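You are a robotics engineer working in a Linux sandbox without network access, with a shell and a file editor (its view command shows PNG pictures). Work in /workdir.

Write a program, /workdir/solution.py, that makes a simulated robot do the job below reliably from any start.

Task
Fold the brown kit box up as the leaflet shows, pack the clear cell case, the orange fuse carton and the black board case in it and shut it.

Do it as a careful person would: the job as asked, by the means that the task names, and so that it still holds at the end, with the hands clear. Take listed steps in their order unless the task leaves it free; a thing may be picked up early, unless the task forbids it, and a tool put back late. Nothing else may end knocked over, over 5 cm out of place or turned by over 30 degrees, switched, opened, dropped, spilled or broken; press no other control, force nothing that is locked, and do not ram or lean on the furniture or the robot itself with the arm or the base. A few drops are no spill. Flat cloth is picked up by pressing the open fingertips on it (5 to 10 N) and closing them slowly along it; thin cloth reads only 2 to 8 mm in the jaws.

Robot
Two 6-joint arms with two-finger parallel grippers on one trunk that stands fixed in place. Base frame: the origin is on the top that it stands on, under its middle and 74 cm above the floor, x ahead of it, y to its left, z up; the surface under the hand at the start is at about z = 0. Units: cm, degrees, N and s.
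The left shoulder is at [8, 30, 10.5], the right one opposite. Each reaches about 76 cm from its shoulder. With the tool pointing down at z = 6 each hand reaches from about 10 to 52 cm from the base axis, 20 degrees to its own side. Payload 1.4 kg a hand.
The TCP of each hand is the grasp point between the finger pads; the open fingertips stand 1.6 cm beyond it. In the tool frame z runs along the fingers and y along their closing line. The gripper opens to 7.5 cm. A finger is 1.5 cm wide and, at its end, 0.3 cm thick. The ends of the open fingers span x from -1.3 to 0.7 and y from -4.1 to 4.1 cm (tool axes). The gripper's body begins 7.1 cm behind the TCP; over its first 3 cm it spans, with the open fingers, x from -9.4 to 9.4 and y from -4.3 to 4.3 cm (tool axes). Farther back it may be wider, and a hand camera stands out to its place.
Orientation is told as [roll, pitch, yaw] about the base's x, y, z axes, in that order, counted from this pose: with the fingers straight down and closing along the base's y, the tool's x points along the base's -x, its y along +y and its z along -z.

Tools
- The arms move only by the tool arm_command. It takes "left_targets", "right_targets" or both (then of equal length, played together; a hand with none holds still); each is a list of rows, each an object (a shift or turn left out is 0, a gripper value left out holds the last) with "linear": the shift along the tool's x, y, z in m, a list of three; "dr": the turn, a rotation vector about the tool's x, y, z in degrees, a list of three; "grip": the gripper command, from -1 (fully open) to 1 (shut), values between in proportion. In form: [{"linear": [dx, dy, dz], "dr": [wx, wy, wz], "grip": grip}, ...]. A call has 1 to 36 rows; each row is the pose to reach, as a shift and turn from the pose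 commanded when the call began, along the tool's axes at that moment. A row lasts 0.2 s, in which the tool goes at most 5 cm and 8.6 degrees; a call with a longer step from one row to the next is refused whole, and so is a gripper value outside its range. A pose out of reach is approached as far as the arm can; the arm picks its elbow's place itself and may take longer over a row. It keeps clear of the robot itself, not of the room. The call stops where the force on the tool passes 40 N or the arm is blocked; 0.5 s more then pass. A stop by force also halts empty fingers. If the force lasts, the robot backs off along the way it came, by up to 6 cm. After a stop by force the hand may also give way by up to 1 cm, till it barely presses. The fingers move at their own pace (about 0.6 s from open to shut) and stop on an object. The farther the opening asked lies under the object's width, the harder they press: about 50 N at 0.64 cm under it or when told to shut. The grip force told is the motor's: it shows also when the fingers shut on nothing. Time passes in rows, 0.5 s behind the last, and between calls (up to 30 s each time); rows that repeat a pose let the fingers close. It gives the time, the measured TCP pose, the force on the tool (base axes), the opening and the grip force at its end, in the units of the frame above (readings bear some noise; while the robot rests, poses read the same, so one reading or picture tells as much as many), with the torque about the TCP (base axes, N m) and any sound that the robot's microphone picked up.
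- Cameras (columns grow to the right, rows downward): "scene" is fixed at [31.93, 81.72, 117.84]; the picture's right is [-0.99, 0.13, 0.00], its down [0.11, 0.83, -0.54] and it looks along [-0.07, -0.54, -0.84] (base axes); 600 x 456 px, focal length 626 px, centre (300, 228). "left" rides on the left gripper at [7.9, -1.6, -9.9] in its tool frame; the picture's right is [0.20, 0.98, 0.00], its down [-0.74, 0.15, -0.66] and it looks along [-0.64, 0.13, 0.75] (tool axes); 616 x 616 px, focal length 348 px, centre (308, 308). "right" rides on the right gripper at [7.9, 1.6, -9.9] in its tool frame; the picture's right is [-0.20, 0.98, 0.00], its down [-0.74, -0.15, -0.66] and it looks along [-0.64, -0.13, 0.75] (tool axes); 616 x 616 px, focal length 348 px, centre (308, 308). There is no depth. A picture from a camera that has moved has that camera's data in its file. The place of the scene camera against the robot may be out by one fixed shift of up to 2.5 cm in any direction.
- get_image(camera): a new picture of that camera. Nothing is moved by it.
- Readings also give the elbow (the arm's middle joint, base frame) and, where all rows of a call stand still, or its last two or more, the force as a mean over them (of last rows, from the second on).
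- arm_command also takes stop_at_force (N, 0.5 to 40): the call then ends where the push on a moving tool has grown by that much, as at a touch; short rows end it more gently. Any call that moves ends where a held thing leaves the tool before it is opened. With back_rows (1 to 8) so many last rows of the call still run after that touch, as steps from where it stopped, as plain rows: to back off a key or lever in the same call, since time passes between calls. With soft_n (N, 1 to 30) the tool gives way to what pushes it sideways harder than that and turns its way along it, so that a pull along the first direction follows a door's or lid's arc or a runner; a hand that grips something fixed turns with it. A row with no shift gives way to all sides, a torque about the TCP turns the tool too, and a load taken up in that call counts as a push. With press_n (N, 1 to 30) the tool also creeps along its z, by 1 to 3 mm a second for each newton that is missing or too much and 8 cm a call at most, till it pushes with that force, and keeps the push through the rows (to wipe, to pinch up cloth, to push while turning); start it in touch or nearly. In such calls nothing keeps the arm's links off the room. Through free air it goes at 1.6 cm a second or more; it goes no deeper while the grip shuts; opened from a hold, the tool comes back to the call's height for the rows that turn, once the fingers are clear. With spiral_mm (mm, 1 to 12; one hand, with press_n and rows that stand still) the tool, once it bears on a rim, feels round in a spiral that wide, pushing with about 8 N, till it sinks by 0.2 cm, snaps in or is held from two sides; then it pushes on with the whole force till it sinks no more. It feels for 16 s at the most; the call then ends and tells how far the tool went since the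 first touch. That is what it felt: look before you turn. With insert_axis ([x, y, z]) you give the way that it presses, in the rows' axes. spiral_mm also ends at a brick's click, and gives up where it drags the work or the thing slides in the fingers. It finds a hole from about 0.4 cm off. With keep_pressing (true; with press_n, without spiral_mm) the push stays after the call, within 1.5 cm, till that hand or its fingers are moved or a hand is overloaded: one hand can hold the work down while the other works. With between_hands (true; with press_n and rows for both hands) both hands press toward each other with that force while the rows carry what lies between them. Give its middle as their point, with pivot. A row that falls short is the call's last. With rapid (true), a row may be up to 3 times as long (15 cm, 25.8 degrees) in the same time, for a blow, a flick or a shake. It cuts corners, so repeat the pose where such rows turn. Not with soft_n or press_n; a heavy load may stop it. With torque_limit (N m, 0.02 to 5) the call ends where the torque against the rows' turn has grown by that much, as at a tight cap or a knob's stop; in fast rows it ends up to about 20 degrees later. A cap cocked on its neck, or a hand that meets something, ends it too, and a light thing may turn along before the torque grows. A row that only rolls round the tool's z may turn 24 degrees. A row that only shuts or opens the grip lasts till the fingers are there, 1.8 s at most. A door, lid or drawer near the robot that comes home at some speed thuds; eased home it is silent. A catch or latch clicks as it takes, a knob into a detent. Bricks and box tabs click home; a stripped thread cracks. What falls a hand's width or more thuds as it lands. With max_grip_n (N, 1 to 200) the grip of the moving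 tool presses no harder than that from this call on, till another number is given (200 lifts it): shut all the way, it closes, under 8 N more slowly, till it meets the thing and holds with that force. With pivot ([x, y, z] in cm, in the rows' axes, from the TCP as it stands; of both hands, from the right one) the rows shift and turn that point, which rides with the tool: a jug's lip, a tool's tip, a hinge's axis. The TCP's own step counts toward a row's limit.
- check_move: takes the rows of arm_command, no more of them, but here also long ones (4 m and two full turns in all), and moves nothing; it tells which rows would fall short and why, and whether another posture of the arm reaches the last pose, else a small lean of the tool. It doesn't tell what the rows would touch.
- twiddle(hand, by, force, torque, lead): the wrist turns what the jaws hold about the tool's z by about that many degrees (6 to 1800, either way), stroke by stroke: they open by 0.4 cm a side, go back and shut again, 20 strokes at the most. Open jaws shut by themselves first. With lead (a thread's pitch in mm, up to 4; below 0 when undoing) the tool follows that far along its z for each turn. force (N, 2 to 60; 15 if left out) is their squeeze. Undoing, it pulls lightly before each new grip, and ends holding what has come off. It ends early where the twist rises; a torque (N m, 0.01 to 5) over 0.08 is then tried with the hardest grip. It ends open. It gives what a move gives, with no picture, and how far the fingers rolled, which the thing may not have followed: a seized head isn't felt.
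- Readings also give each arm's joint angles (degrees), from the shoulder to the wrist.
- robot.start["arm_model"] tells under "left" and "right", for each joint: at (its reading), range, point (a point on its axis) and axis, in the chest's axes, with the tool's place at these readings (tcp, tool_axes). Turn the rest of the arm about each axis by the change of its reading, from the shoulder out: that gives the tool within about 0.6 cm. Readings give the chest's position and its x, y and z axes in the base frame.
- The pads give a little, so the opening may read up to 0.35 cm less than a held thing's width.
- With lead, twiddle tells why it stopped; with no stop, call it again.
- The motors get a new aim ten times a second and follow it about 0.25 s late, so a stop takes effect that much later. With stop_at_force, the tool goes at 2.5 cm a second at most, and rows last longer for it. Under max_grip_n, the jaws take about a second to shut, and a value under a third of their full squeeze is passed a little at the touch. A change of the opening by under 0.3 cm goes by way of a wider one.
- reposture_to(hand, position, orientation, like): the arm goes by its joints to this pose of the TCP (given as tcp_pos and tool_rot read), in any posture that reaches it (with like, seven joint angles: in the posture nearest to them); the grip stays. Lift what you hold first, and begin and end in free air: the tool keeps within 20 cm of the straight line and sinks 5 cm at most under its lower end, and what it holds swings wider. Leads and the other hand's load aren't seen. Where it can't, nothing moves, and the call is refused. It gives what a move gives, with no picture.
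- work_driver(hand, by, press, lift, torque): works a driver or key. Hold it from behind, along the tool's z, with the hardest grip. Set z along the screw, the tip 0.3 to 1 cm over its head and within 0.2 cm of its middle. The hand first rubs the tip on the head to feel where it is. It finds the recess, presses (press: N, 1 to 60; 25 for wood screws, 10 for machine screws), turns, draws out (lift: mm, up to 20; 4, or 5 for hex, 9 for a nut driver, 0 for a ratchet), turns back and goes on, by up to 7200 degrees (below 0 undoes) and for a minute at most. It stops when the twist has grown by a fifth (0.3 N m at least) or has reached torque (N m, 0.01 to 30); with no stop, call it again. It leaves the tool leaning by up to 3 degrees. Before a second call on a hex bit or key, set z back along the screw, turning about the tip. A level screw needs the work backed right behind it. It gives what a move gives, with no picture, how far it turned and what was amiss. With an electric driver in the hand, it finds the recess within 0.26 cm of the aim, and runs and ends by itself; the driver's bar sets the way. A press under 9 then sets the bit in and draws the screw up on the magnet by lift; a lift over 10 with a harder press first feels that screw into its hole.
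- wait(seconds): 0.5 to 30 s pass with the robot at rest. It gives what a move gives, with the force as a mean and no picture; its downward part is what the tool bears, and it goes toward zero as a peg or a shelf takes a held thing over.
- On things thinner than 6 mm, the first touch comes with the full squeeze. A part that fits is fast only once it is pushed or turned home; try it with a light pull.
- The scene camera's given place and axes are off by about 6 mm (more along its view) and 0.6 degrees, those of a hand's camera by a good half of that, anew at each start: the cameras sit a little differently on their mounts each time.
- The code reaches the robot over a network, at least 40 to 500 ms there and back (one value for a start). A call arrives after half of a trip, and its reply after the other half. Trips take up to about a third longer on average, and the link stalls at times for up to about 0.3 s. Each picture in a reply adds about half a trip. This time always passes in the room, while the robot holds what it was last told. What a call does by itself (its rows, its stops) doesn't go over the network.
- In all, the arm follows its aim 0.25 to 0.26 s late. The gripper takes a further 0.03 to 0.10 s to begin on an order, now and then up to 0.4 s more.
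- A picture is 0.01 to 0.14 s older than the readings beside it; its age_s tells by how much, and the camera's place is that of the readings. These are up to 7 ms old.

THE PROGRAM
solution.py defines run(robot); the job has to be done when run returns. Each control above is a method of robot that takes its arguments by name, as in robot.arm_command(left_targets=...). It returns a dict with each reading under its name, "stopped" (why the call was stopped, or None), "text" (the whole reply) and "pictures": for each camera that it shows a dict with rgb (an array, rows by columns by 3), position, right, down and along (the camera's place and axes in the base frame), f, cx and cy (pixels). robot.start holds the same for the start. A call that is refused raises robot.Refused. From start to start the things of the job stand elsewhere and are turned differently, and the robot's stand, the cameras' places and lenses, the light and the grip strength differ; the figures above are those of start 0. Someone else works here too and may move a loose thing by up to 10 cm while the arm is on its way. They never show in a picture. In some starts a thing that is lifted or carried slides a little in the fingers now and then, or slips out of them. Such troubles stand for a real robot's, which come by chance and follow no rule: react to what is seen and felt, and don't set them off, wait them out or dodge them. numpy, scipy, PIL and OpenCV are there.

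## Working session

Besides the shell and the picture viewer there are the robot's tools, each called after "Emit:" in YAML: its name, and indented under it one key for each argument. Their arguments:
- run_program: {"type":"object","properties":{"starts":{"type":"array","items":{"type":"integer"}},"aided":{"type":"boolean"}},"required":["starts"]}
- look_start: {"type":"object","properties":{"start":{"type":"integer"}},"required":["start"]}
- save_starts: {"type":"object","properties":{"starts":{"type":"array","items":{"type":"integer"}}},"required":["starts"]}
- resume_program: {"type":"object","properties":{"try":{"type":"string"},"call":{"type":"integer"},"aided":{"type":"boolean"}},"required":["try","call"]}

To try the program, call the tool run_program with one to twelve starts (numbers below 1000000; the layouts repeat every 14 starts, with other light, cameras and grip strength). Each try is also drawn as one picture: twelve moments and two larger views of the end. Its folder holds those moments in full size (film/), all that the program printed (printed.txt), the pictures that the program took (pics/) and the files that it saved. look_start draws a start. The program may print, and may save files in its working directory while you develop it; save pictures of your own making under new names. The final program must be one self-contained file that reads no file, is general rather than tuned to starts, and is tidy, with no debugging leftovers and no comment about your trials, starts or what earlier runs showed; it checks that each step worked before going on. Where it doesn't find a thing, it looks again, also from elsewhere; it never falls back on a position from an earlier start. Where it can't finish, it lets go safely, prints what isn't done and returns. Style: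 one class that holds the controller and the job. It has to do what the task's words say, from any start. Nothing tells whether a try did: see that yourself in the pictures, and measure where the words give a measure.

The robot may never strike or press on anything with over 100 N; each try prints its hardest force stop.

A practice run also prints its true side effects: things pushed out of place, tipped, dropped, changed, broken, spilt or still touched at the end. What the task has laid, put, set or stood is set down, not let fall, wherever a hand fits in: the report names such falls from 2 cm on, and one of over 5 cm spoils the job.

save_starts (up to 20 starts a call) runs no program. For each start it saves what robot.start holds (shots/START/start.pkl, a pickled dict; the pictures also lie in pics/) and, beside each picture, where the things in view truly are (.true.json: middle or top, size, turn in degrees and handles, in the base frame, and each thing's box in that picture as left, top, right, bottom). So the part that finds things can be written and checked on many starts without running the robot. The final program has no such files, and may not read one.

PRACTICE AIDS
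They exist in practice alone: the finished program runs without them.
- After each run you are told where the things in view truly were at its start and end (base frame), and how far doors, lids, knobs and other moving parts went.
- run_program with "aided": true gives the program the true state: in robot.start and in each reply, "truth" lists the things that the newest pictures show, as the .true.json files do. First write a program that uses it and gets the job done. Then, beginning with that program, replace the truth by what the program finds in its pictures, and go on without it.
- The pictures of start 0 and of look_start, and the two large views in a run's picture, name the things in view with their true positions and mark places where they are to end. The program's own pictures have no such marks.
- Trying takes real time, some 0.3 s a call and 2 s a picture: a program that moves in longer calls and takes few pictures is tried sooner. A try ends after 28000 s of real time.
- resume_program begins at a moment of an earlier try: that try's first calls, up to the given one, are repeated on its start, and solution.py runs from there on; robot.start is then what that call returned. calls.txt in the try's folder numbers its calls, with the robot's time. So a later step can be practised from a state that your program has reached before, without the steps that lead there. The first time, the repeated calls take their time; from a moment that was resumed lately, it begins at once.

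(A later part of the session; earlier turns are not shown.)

View /tmp/m.png

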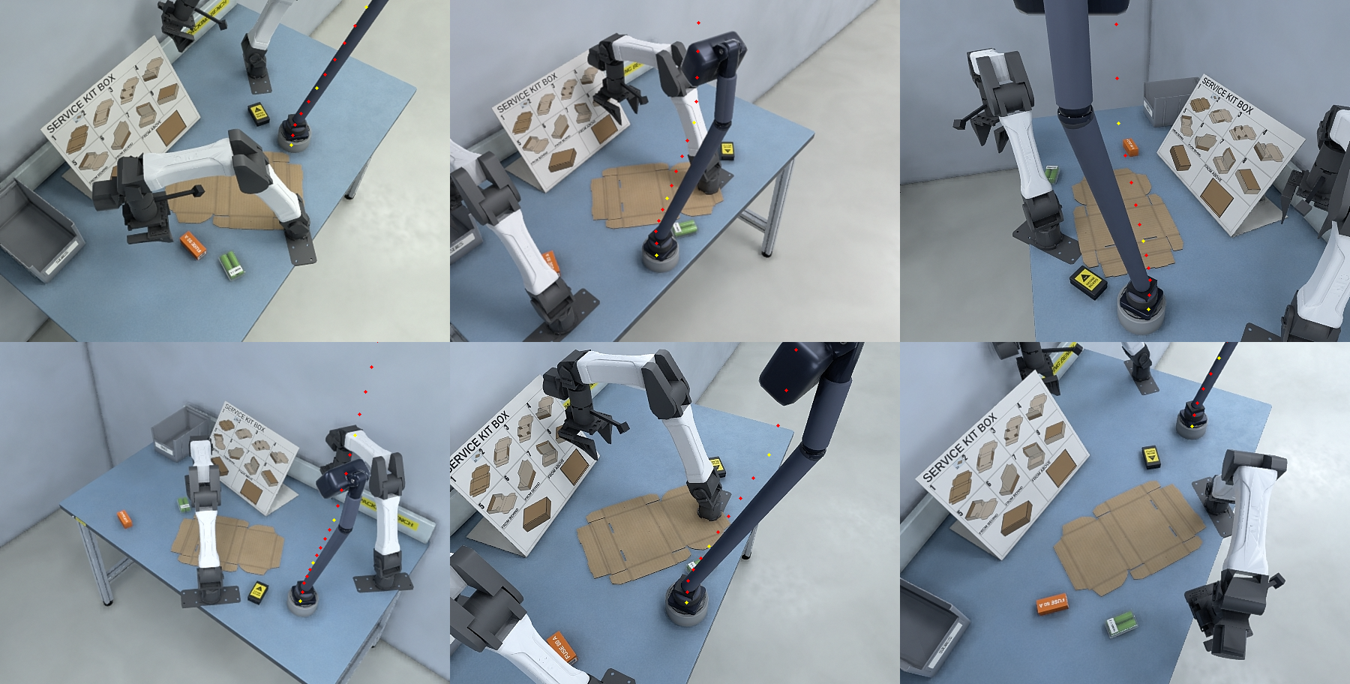

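```bash
cd /workdir; wc -l src/*.py dev/*.py; cat src/00_head.py
```

```text
   178 src/00_head.py
   364 src/05_box.py
   265 src/10_motion.py
   152 src/20_plans.py
   140 src/40_shift.py
   368 dev/box_071.py
    31 dev/dry.py
    51 dev/flat.py
    36 dev/kin.py
     7 dev/kp.py
    18 dev/load.py
    15 dev/mont.py
    54 dev/ops.py
   316 dev/ramp_old.py
    66 dev/rig.py
    83 dev/rig2.py
     9 dev/scan.py
    31 dev/show.py
    17 dev/st.py
    21 dev/t1.py
    64 dev/t2.py
    28 dev/t3.py
    30 dev/t4.py
    14 dev/t5.py
   163 dev/tail.py
   166 dev/tail_071.py
   132 dev/tail_ramp.py
    22 dev/top.py
    19 dev/why.py
  2860 total
"""Folds the kit box, packs the three things and shuts the lid.

Lengths are in cm, angles in degrees, forces in N. The box frame has its origin in the middle of the
box's floor, X toward the lid and Y to the left of that.
"""
from collections import namedtuple
from itertools import product

import cv2
import numpy as np
from scipy import ndimage
from scipy.optimize import least_squares
from scipy.spatial.transform import Rotation

X, Y, Z = np.eye(3)
HANDS = ('left', 'right')
SIDE = {'left': 1, 'right': -1}
OTHER = {'left': 'right', 'right': 'left'}

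# ---------------------------------------------------------------- the arms
JOINTS = [0, 1, 3, 4, 5, 6]
LIMITS = np.array([[-148, -88, 2, -88, 2, -118], [173, 118, 175, 88, 178, 118]], float)
STIFFNESS = np.array([80, 80, 80, 10, 10, 10.])          # N m per radian
FRICTION = np.array([.25, .65, .4, .55, .5, .45])         # degrees that a moving joint trails its aim
SWING = np.array([1, 1, 1, .6, .6, .4])                   # how much a degree of each joint moves the hand
DOWN = np.diag([-1., 1, -1])
TIP = np.array([0, 0, 1.6])
OPEN = 7.5
SLACK = .3                                                # play between the motors' readings and loaded fingertips
HOVER = 3.2 * Z
PARKED = np.array([0, -42, 95, 78, 90, 0.])

# Balls round the links: link number, place in the link's axes, radius.
BALLS = np.array([
    [0, 0, 0, -2, 4.5], [1, 0, 0, 0, 4.5], [1, 0, 0, 7, 3.5], [1, 0, 0, 13, 3.5], [1, 0, 0, 20, 3.8],
    [2, 0, 0, 0, 5], [2, 5, 0, 5, 4.4], [2, 11, 0, 6, 3.3], [2, 17, 0, 6, 3.3], [3, 0, 0, 0, 3.8],
    [3, 5.5, 0, -7.4, 4.6], [4, 0, 0, 0, 3.6], [5, -4.4, 0, -13, 3.6],
    [5, -1.8, 2.2, -8.4, 2.7], [5, -1.8, -2.2, -8.4, 2.7], [5, -6.8, 2.2, -8.4, 2.7], [5, -6.8, -2.2, -8.4, 2.7],
    [5, 3.8, -.9, -11.5, 1.3], [5, 8.4, -1.6, -10.4, 2.3],
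    [5, -1.6, 1, -4.5, 2.3], [5, -1.6, -1, -4.5, 2.3], [5, -6, 1, -5, 2.1], [5, -6, -1, -5, 2.1],
    [5, -1.2, .3, -1.4, 1.7], [5, -1.2, -.3, -1.4, 1.7], [5, 0, .1, .8, .8], [5, 0, -.1, .8, .8]])
FEET = np.array([(6, 30 * s + y, 2.6) for s in (1, -1) for y in (-7.3, -3.6, 3.6, 7.3)])      # balls round the arms' base plates
WRIST, CAMERA, FINGERS = 9, 17, 19                        # first ball of each group

# One point of a hand's way: fingertips' middle, tool axes, opening, force to exert, and which finger exerts it.
Way = namedtuple('Way', 'tip axes width force finger', defaults=(0., np.zeros(3), 0))


def vec(*values):
    return np.array(values, float)


def unit(v):
    return v / np.linalg.norm(v, axis=-1, keepdims=True)


def cos(degrees):
    return np.cos(np.radians(degrees))


def sin(degrees):
    return np.sin(np.radians(degrees))


def wrap(degrees):
    return (degrees + 180) % 360 - 180


def heading(degrees):
    return vec(cos(degrees), sin(degrees), 0)


def apply(R, v):
    return (R @ np.asarray(v, float)[..., None])[..., 0]


def inverse(R):
    return np.swapaxes(R, -1, -2)


def about(axis, degrees):
    """Turn about a unit axis; degrees may be an array."""
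    K = np.cross(np.eye(3), axis)
    a = np.radians(np.asarray(degrees, float))[..., None, None]
    return np.eye(3) + np.sin(a) * K + (1 - np.cos(a)) * (K @ K)


def spin(rotation_vector):
    angle = np.linalg.norm(rotation_vector)
    return about(np.asarray(rotation_vector) / angle, angle) if angle > 1e-12 else np.eye(3)


def spin_of(R):
    return Rotation.from_matrix(R).as_rotvec(degrees=True)


def tool_axes(along, closing):
    """Axes of a tool whose fingers point along one line and close as nearly as may be along another."""
    z = unit(along)
    y = unit(closing - z * (closing @ z))
    return np.array([np.cross(y, z), y, z]).T


def links(hand, q):
    """Origins and axes of the six links for joint angles q; the last is the TCP with the tool's axes."""
    side, q = SIDE[hand], np.asarray(q, float)
    R = [about(Z, -side * q[..., 0])]
    for axis, angle in ((Y, q[..., 1]), (Y, q[..., 2] - 90), (Y, q[..., 3] - 90), (X, side * (q[..., 4] - 90))):
        R.append(R[-1] @ about(axis, angle))
    R.append(R[-1] @ about(Z, side * q[..., 5]) @ DOWN)
    p = [vec(6, 30 * side, 6.4) + 0 * R[0][..., 0]]
    for k, step in ((0, (2, 0, 4.1)), (1, (0, 0, 26.4)), (2, (24.5, 0, 6)), (3, (0, 0, -7.4)), (5, (4.4, 0, 16.6))):
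        p.append(p[-1] + R[k] @ vec(*step))
    return np.stack(p, -2), np.stack(R, -3)


def joint_angles(hand, tcp, axes):
    """Joint angles for a pose of the TCP, and the cm by which it lies inside the arm's reach."""
    side = SIDE[hand]
    wrist = tcp - axes @ vec(4.4, 0, 16.6) - vec(6, 30 * side, 10.5)
    azimuth = np.degrees(np.arctan2(wrist[..., 1], wrist[..., 0]))
    M = about(Z, -azimuth) @ axes @ DOWN
    pitch = np.degrees(np.arctan2(M[..., 0, 2], M[..., 2, 2]))
    sway = -np.degrees(np.arcsin(np.clip(M[..., 1, 2], -1, 1)))
    roll = np.degrees(np.arctan2(M[..., 1, 0], M[..., 1, 1]))
    out = np.hypot(wrist[..., 0], wrist[..., 1]) - 2 + 7.4 * sin(pitch)
    up = wrist[..., 2] + 7.4 * cos(pitch)
    upper, fore = 26.4, np.hypot(24.5, 6)
    bend = np.arccos(np.clip((out ** 2 + up ** 2 - upper ** 2 - fore ** 2) / (2 * upper * fore), -1, 1))
    shoulder = np.degrees(np.arctan2(out, up) - np.arctan2(fore * np.sin(bend), upper + fore * np.cos(bend)))
    elbow = np.degrees(bend + np.arctan2(6, 24.5))
    nod = wrap(pitch + 180 - shoulder - elbow)
    q = np.stack([-side * azimuth, shoulder, elbow, nod, 90 + side * sway, side * roll], -1)
    return q, upper + fore - np.hypot(out, up)


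def joint_torques(hand, p, R, point, force):
    """Torques (N m) of a force at a point of the tool about the six joints."""
    side = SIDE[hand]
    axes = np.stack([-side * R[..., 0, :, 2], R[..., 1, :, 1], R[..., 2, :, 1], R[..., 3, :, 1],
                     side * R[..., 4, :, 0], side * R[..., 4, :, 2]], -2)
    arms = point[..., None, :] - p[..., [0, 1, 2, 3, 4, 4], :]
    return np.sum(axes * np.cross(arms, np.asarray(force, float)[..., None, :]), -1) / 100


def weight_torques(hand, q):
    p, R = links(hand, q)
    total = 0
    for link, kg in enumerate((1.2, 1., .45, .4), 1):
        middle = (p[..., link, :] + p[..., min(link + 1, 4), :]) / 2
        total = total + joint_torques(hand, p, R, middle, -9.81 * kg * Z) * (np.arange(6) <= link)
    return total + joint_torques(hand, p, R, p[..., 5, :] + R[..., 5, :, :] @ vec(-4.4, 0, -9.5), -9.81 * .7 * Z)


def balls(hand, q, width):
    """Middles of the balls that stand for an arm."""
    p, R = links(hand, q)
    link = BALLS[:, 0].astype(int)
    local = np.broadcast_to(BALLS[:, 1:4], np.shape(q)[:-1] + (len(BALLS), 3)).copy()
    local[..., CAMERA:FINGERS, 1] *= SIDE[hand]
    local[..., FINGERS:, 1] += np.sign(BALLS[FINGERS:, 2]) * np.asarray(width, float)[..., None] / 2
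    return p[..., link, :] + apply(R[..., link, :, :], local)


def gaps(a, radii_a, b, radii_b):
    """Least gap between two sets of balls."""
    squares = (a ** 2).sum(-1)[..., None] + (b ** 2).sum(-1)[..., None, :] - 2 * a @ inverse(b)
    return (np.sqrt(np.maximum(squares, 0)) - radii_a[:, None] - radii_b).min((-1, -2))


def block(middle, yaw, size, slope=0.):
    """Planes of an upright block standing on the table; its -Y face may lean back by slope."""
    R = about(Z, yaw)
    normals = np.array([R @ X, -R @ X, R @ Y, R @ (-Y * cos(slope) + Z * sin(slope)), Z])
    foot = vec(middle[0], middle[1], 0)
    points = foot + np.array([R @ X * size[0], -R @ X * size[0], R @ Y * size[1], -R @ Y * size[1], 2 * Z * size[2]]) / 2
    return normals, np.sum(normals * points, 1)
```

```bash
cd /workdir; cat src/05_box.py
```

```text
# ---------------------------------------------------------------- the box
CARD = .3
Panel = namedtuple('Panel', 'parent hinge outward outline')


def both_halves(half):
    return half + [(x, -y) for x, y in half[::-1]]


def cut_panels():
    """The blank as it lies flat: each panel with its parent, a point of its crease, the way it runs on, its outline."""
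    panels = {'floor': (None, (0, 0), X, both_halves([(6.4, 9.15), (-6.4, 9.15)])),
              'front': ('floor', (-6.4, 0), -X, both_halves([(-6.4, 9.15), (-10.33, 9.15)])),
              'rim': ('front', (-10.33, 0), -X, both_halves([(-10.33, 8.87), (-11.02, 8.86)])),
              'inner': ('rim', (-11.02, 0), -X, both_halves([(-11.02, 8.86), (-14.57, 8.59), (-14.58, 6.9), (-14.87, 6.7),
                                                             (-14.87, 3.5), (-14.58, 3.3)])),
              'back': ('floor', (6.4, 0), X, both_halves([(10.3, 8.95), (6.4, 8.95)])),
              'lid': ('back', (10.3, 0), X, both_halves([(22.13, 8.7), (10.3, 8.7)])),
              'flap': ('lid', (22.13, 0), X, both_halves([(25.15, 7.04), (22.13, 8.17)]))}
    for name, s in SIDE.items():
        def flip(points):
            return [(x, y * s) for x, y in points[::s]]
        side = name + ' side'
        panels[side] = ('floor', (0, 9.15 * s), Y * s, flip([(6.05, 9.15), (6.05, 13.03), (-6.05, 13.03), (-6.05, 9.15)]))
        panels[name + ' front ear'] = (side, (-6.05, 11 * s), -X, flip(
            [(-6.05, 9.45), (-6.05, 12.83), (-8.96, 12.83), (-11, 11.82), (-11, 9.45)]))
        panels[name + ' back ear'] = (side, (6.05, 11 * s), X, flip(
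            [(10.8, 9.45), (10.8, 11.81), (8.76, 12.82), (6.05, 12.82), (6.05, 9.45)]))
        panels[name + ' wing'] = ('lid', (17.3, 8.7 * s), Y * s, flip(
            [(21.44, 8.7), (20.27, 11.76), (14.37, 11.76), (12.78, 10.96), (11.44, 9.92), (10.84, 8.7)]))
    return {name: Panel(parent, vec(*hinge, CARD / 2), outward, np.array([(x, y, CARD / 2) for x, y in outline]))
            for name, (parent, hinge, outward, outline) in panels.items()}


PANELS = cut_panels()


def frame_of(pose):
    """Axes and origin of something that lies on the table at (x, y, yaw)."""
    return about(Z, pose[2]), vec(pose[0], pose[1], 0)


def panel_frames(pose, folds):
    """For each panel, the turn and shift that take it from the flat blank to its place."""
    frames = {'floor': frame_of(pose)}
    for name, panel in PANELS.items():
        if panel.parent:
            R, t = frames[panel.parent]
            fold = about(np.cross(panel.outward, Z), folds.get(name, 0.))
            frames[name] = R @ fold, t + R @ (panel.hinge - fold @ panel.hinge)
    return frames


def spread(outline, step):
    """Points along a flat outline and over its inside."""
    points = [a + (b - a) * k for a, b in zip(outline, np.roll(outline, -1, 0))
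              for k in np.arange(0, 1, 1 / np.ceil(np.linalg.norm(b - a) / step))]
    low, high = outline.min(0), outline.max(0)
    contour = outline[:, :2].astype(np.float32)
    points += [vec(x, y, low[2]) for x in np.arange(low[0] + step, high[0], step)
               for y in np.arange(low[1] + step, high[1], step) if cv2.pointPolygonTest(contour, (x, y), True) > step / 3]
    return np.array(points)


PANEL_POINTS = {name: spread(panel.outline, 1.8) for name, panel in PANELS.items()}


def box_points(pose, folds, without=()):
    return np.vstack([PANEL_POINTS[name] @ R.T + t for name, (R, t) in panel_frames(pose, folds).items()
                      if name not in without])


def placed(ways, pose):
    """Ways given in the box frame, in the robot's frame."""
    R, t = frame_of(pose)
    return [w._replace(tip=R @ w.tip + t, axes=R @ w.axes, force=R @ w.force) for w in ways]


def stacked(ways):
    """The fields of a list of ways as arrays."""
    return Way(*(np.array(field, float) for field in zip(*ways)))


def between(start, ways, step, turn=6., newtons=3.):
    """The ways with as many points between them as keep each row within a step, a turn and a change of force."""
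    rows = []
    for end in ways:
        rotation = spin_of(inverse(start.axes) @ end.axes)
        count = max(np.linalg.norm(end.tip - start.tip) / step, np.linalg.norm(rotation) / turn,
                    np.linalg.norm(end.force - start.force) / newtons, abs(end.width - start.width) / 1.5)
        count = max(1, int(np.ceil(count - 1e-6)))
        for k in np.arange(1, count + 1) / count:
            rows.append(Way(start.tip + (end.tip - start.tip) * k, start.axes @ spin(rotation * k),
                            start.width + (end.width - start.width) * k,
                            start.force + (end.force - start.force) * k, end.finger))
        start = end
    return rows


def pad(point, push, finger, tilt=4., width=OPEN, force=np.zeros(3), lean=0.):
    """The pose that has the end of one finger's inner face at a point, facing the way of the push."""
    across = push * cos(tilt) + Z * sin(tilt)
    axes = about(across, lean) @ tool_axes(push * sin(tilt) - Z * cos(tilt), -finger * across)
    return Way(point + across * width / 2, axes, width, force, finger)


def leaning(azimuth, lean, roll):
    """Axes of a tool whose wrist stands off toward an azimuth, rolled about its fingers."""
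    return about(Z, azimuth) @ about(Y, lean) @ about(Z, roll) @ DOWN


def arc(hinge, push, angle, radius):
    """A point of a panel that has been raised by an angle from lying flat against the push."""
    return hinge + (Z * sin(angle) - push * cos(angle)) * radius


def normal(push, angle):
    """The way in which such a panel moves on."""
    return push * sin(angle) + Z * cos(angle)


def prise_ways(hinge, push, length, squeeze, finger):
    """Raises a flat panel a little, by the friction of a finger that is pushed hard against its edge."""
    def at(angle, beyond=0., height=-.15, force=0 * Z):
        return pad(arc(hinge, push, angle, length + beyond) + height * Z, push, finger, 7, 4.5, force)

    return {'down': [at(0, 1.4, 3), at(0, 1.2, .5), at(0, 1, force=-8 * Z)],
            'bite': [at(0, force=.4 * squeeze * push - 11 * Z), at(0, force=squeeze * push - 9 * Z), at(0, force=squeeze * push - 2 * Z)],
            'lift': [at(a, force=squeeze * (min(.3, a / 50) * normal(push, a) - arc(0, push, a - 6, 1))) for a in range(9, 40, 3)],
            'let go': [at(24, force=5 * push), at(24), at(20, 1.4)]}


def crease_ways(hinge, push, length, angle, finger):
    """Sweeps a panel that stands a little off the table over to an angle, and follows it back to its rest."""
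    def at(a, force=0 * Z, clear=0.):
        point = arc(hinge, push, a, length - 1) - .15 * normal(push, a)
        if a < 88:
            point = arc(hinge, push, a, length) - Z - .15 * push
        return pad(np.maximum(point - clear * push, vec(-99, -99, .15)), push, finger, 10, 4.5, force)

    sweep = [at(45, 9 * push + Z)]
    sweep += [at(a, 4.5 * normal(push, a) + 1.5 * push) for a in np.arange(60, angle - 10, 15)]
    sweep += [at(angle, 8 * normal(push, angle))] * 3
    back = [at(a, clear=.4) for a in (*np.arange(angle - 20, 85, -20), 70)]
    return {'sweep': sweep, 'back': back + [back[-1]._replace(tip=back[-1].tip + 5 * Z)]}


def finger_end(depth):
    """Corners of the shut fingers' last cm, from the tip, in the tool's axes."""
    return np.array([(x, s * (.25 + .17 * d), -d) for d in (0, depth) for x in (.7, -.4 - .9 * d) for s in (1, -1)])


def ear_ways(side, end, lean, leaning_to, heel):
    """Leads an ear round its upright crease with the shut fingertips, then sets the side upright again.

    Directions are told as the ear's angle at which its outer face looks that way; heel is a first and a last one.
    Gives None unless the very tips touch the ear at first: a touch higher up would push the side over instead.
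    """
    def outside(a):
        return side * Y * cos(a) + end * X * sin(a)

    def axes_at(a):
        return about(np.cross(Z, outside(leaning_to)), lean) @ tool_axes(-Z, np.cross(Z, outside(np.interp(a, (0, 150), heel))))

    def reach(a, depth):
        return (-finger_end(depth) @ axes_at(a).T @ outside(a)).max()

    def at(a, clear=0., newtons=0., above=0.):
        height = np.interp(a, (0, 70), (.9, 2.2))
        tip = vec(6.05 * end, 9.45 * side, height + above) + 3.4 * outside(a + 90)
        return Way(tip + (.15 + clear + reach(a, 3.3 - height)) * outside(a), axes_at(a), 0., -newtons * outside(a))

    def beside(clear, height, newtons=0.):
        return Way(vec(4 * end, (9.3 + reach(0, 1) + clear) * side, height), axes_at(0), 0., -newtons * side * Y)

    if any((-finger_end(1)[4:] @ axes_at(a).T @ outside(a)).max() > reach(a, 0) - .06 for a in (-10, 10, 30)):
        return None
    return {'down': [at(-40, 1, above=4), at(-40, 1)],
            'sweep': [at(a, newtons=1.2) for a in (-25, -5, 15, 35, 55, 75, 95, 115, 135, 148)],
            'back': [at(a, .3) for a in (125, 100, 75)] + [at(75, .3, above=3)],
            'square': [beside(1.3, 5.2), beside(1.3, 2.8), beside(-.15, 2.8, 1.5), beside(1, 2.8), beside(1, 5.2)]}


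def side_grip(side, x, closing, lean):
    """The jaws round a standing side."""
    return Way(vec(x, 9.4 * side, 1.3), about(Y, lean) @ tool_axes(-Z, closing * Y), 3.5)


def tipped(end, angle):
    """Turn and shift that tip the box over the crease of its front (-1) or back (1) wall."""
    R, hinge = about(Y, end * angle), vec(6.4 * end, 0, .15)
    return R, hinge - R @ hinge


def chain_ways(hinge, push, reach, finger, angles):
    """Raises a row of panels whose end is a little off the table through some angles."""
    def at(a):
        overlap, tilt = np.interp(a, (14, 32, 50, 70), (1.6, 2, 2.2, 2.1)), np.interp(a, (50, 70, 90), (20, 12, 0))
        tip = arc(hinge, push, a, reach) - overlap * Z if a < 70 else arc(hinge, push, a, reach - overlap)
        return pad(tip - .15 * push, push, finger, tilt, 4.5, 26 / reach * unit(push + normal(push, a)))

    return {'under': [pad(arc(hinge, push, 0, reach + 1) + h * Z, push, finger, 20, 4.5) for h in (3.5, .15)],
            'raise': [at(a) for a in angles]}


def roll_ways(y, finger):
    """Starts the rim's first crease, rolls the inner wall over the ears and pushes its foot home."""
    upright, foot = pad(0, X, finger, 0).axes, vec(-6.4, y, .15)

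    def pinching(front, newtons=0., width=0.):
        return Way(arc(foot, X, front, 3.93) + .25 * Z, upright, width, -newtons * normal(X, front))

    def pressing(x, z, force=0 * Z, tilt=0., width=4.):
        return pad(vec(x, y, z), -X, -finger, tilt, width, force)

    def clinching(tilt, newtons):
        return pressing(-5.5, 1.15, -newtons * Z, tilt, 1.1 + .03 * tilt)._replace(width=0.)

    def rolling(front, rim, inner, newtons, slant=0., tilt=0.):
        angle = front + rim + inner
        x, _, z = arc(foot, X, front, 3.93) + arc(0, X, front + rim, .69) + arc(0, X, angle, 2.9) - .15 * normal(X, angle)
        return pressing(x - .25 * (angle < 180), z, newtons * normal(X, angle + slant), tilt)

    return {'pinch': [pinching(90, width=2.)] + [pinching(90)] * 2,
            'bend': [pinching(a, n) for a, n in ((70, 0), (50, 3), (28, 6), (8, 6))],
            'behind': [pinching(45), pinching(45, width=4.)] + [pressing(x, z) for x, z in ((-7, 8.3), (-14, 8.3), (-14, 4.2))],
            'roll': [rolling(20, 42, 0, 0), rolling(38, 44, 0, 1), rolling(55, 46, 0, 2), rolling(72, 48, 0, 3), rolling(86, 52, 3, 3.5), rolling(90, 64, 8, 5)],
            'tuck': [rolling(90, 74, 16, 7.5, 10), rolling(90, 78, 35, 8.5, 10, 3), rolling(90, 80, 55, 8, 0, 6),
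                     rolling(90, 84, 75, 8, -10, 7)],
            'near': [pressing(-4.6, 1.2, -7 * X, 4, 2.4)] * 2,
            'clinch': [clinching(0, 0)] * 4,
            'latch': [clinching(tilt, 8) for tilt in (0, 7, 12, 17, 22)],
            'off': [pressing(-5, 1.2, tilt=8, width=3.)] * 2 + [pressing(-4.8, 6)]}


def slanted(push, lean, roll, sway=0.):
    """Axes of a tool whose wrist trails a push by lean and stands to one side of it by sway."""
    return about(push, sway) @ leaning(np.degrees(np.arctan2(-push[1], -push[0])), lean, roll)


def touching(point, push, axes, depth, force):
    """The shut fingers, at some depth from their tip, against a point."""
    along = axes[:, 2]
    facing = unit(push - along * (push @ along))
    return Way(point + depth * along - facing * (finger_end(depth)[4:] @ axes.T @ facing).max(), axes, 0., force)


def pushing(end, push, angle, axes, overlap, force=0 * Z):
    """The shut fingers against the outer face of a raised panel, reaching over its end by overlap."""
    outside = -normal(push, angle)
    depth = overlap if axes[:, 2] @ outside > -.1 else 0.
    return touching(end + .15 * outside - (overlap - depth) * arc(0, push, angle, 1), push, axes, depth, force)


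def ramp_ways(hinge, push, length, angle, newtons, roll, sway):
    """Sets the fingers as a ramp under a wing or flap of the raised lid, and sweeps it over once the lid is flat."""
    def at(a, force=0 * Z, shift=0 * Z):
        axes = slanted(push, np.interp(a, (40, 110), (34 if roll else 28, 18)), roll, sway)
        way = pushing(arc(hinge, push, a, length), push, a, axes, np.interp(a, (45, 85, 130), (1.7, 1.3, .8)), force)
        sunk = max(.3 - (way.tip + finger_end(1) @ axes.T)[:, 2].min(), 0) * (a < 90)
        return way._replace(tip=way.tip + shift + sunk * Z)

    return {'under': [at(38, shift=-2.8 * push + 5 * Z), at(38, shift=-2.8 * push), at(38)],
            'sweep': [at(a, newtons * normal(push, max(a, 78))) for a in (*range(45, angle - 8, 15), angle, angle, angle)],
            'back': [at(a, shift=-.4 * push) for a in (*range(angle - 20, 85, -20), 75)] + [at(75, shift=5 * Z - push)]}


def lid_end(y, angle):
    """A point of the flap's crease; the lid turns first about the back wall's foot and then about its top."""
    return arc(vec(6.4, y, .15), -X, min(angle, 90), 3.9) + arc(0, -X, angle, 11.83)


def back_ways(y, roll, sway):
    """Raises the back wall by the lid's end."""
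    def at(a, newtons=0., shift=0 * Z):
        way = pushing(lid_end(y, a), -X, a, slanted(-X, np.interp(a, (20, 90), (20, 12)), roll, sway), 1.8, newtons * normal(-X, a))
        return way._replace(tip=way.tip + shift)

    return {'under': [at(10, shift=1.8 * X + 7 * Z), at(10, shift=1.8 * X)],
            'raise': [at(10, 1)] + [at(a, 2) for a in (22, 35, 50, 65, 80, 92, 100)],
            'back': [at(a, shift=.5 * X) for a in (90, 75, 60, 45)] + [at(42, shift=2 * X + 5 * Z)]}


def shut_ways(y, finger, sway, start):
    """Draws the lid over with one finger, folds the flap under with the other and presses the lid home."""
    def at(a, lean, forward=0., down=0., shift=0 * Z, width=6.8):
        point = lid_end(y, a) - np.interp(a, (50, 130), (1.8, 2.2)) * arc(0, -X, max(a, 90 + lean), 1) - .2 * normal(-X, a)
        return pad(point + shift, -X, finger, -lean, width, -forward * X - down * Z, sway)

    return {'behind': [at(42, start, shift=2 * X + 5 * Z), at(42, start, shift=1.5 * X)],
            'draw': [at(47, start), at(62, start + 3, 1, -.5), at(75, start + 8, 1.5), at(90, start + 10, 2, 1),
                     at(104, start + 10, 2, 2.5), at(116, start + 10, 1.5, 3), at(131, start / 2 + 6, .5, 3.5)],
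            'swing': [at(143, 4, 0, 4), at(150, -8, 0, 3.5)],
            'cradle': [at(150, -12, 0, 3, width=3.7), at(150, 4, -1, 3, width=3.6)],
            'fold': [at(151, 13, -5, 3.5, width=3.2), at(154, 18, -5, 3.5, width=2.8)],
            'tuck': [at(a, lean, -5, 3.5, width=2.8) for a, lean in ((160, 20), (165, 22), (170, 24))],
            'press': [at(171, 20, 0, 4, width=3.6), at(172, 5, 0, 4, width=4.4), at(176, -6, 0, 6, width=4.4),
                      at(181, -10, 0, 8, width=4.4)]}


def stoppers(y):
    """Ways in which the shut fingertips can stand against the back wall."""
    return [touching(vec(6.55, y, 2.2), -X, leaning(azimuth, lean, roll), 0., -5 * X)
            for azimuth, lean in ((0, 18), (0, 30), (40, 22), (-40, 22), (40, 35), (-40, 35), (60, 38), (-60, 38))
            for roll in range(0, 360, 30)]


def holds(points, newtons, pull=0 * Z, height=CARD):
    """Ways in which the shut fingertips can press on some points of the card."""
    return [Way(vec(point[0], point[1], height), leaning(azimuth, lean, roll), 0., pull - newtons * Z)
            for point in points for lean in (12, 25, 38) for azimuth in range(0, 360, 30) for roll in range(0, 360, 45)]


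# Ways to hold the box (stacked), the standing card to keep clear of, and the stages that the hold lasts for.
Hold = namedtuple('Hold', 'ways card stages', defaults=(None,))


class Trouble(Exception):
    """A step cannot be done."""


# ---------------------------------------------------------------- the things to pack
Item = namedtuple('Item', 'size slot')                    # length, width, height; its Y in the box
ITEMS = {'clear cell case': Item(vec(7.4, 4.4, 2.3), 5.),
         'orange fuse carton': Item(vec(7.2, 3.2, 2.8), 0.),
         'black board case': Item(vec(7.7, 4.5, 2.2), -5.)}


def item_points(name, pose):
    """Points on the top of a thing that lies at (x, y, yaw)."""
    R, t = frame_of(pose)
    return np.array([(x, y, 1) for x in (-.5, -.17, .17, .5) for y in (-.5, 0, .5)]) * ITEMS[name].size @ R.T + t


def glide(corners, pivot, step=1.5, turn=5.):
    """Poses (x, y, yaw) along straight legs, turning about a point that lies on the thing's X axis."""
    corners = np.array([(*(vec(x, y, 0) + pivot * heading(yaw))[:2], yaw) for x, y, yaw in corners])
    poses = np.vstack([corners[:1]] + [
        np.linspace(a, b, 2 + int(max(np.linalg.norm((b - a)[:2]) / step, abs(b - a)[2] / turn)))[1:]
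        for a, b in zip(corners, corners[1:])])
    return poses - pivot * np.c_[cos(poses[:, 2]), sin(poses[:, 2]), 0 * poses[:, 2]]


def round_the_base(hand, start, end):
    """Three poses between two others, on an arc that keeps well off an arm's base."""
    base, k = vec(6, 30 * SIDE[hand], 0), vec(.25, .5, .75)
    x, y, yaw = (np.array([start, end]) - base).T
    radius, azimuth, yaw = (a + (b - a) * k for a, b in (np.hypot(x, y), np.arctan2(y, x), yaw))
    radius = np.maximum(radius, 23)
    return base + np.c_[radius * np.cos(azimuth), radius * np.sin(azimuth), yaw]


def riding(way, poses):
    """A way that is fixed to a thing, at each of the thing's poses."""
    R, ones = about(Z, poses[:, 2]), np.ones(len(poses))
    return Way(R @ way.tip + poses * vec(1, 1, 0), R @ way.axes, way.width * ones, R @ way.force, way.finger * ones)


def pose_held(hand, grip):
    """The pose of a thing, from the pose of the hand and of its grip on the thing."""
    R = hand.axes @ grip.axes.T
    yaw = np.degrees(np.arctan2(R[1, 0] - R[0, 1], R[0, 0] + R[1, 1]))
    return vec(*(hand.tip - about(Z, yaw) @ grip.tip)[:2], yaw)
```

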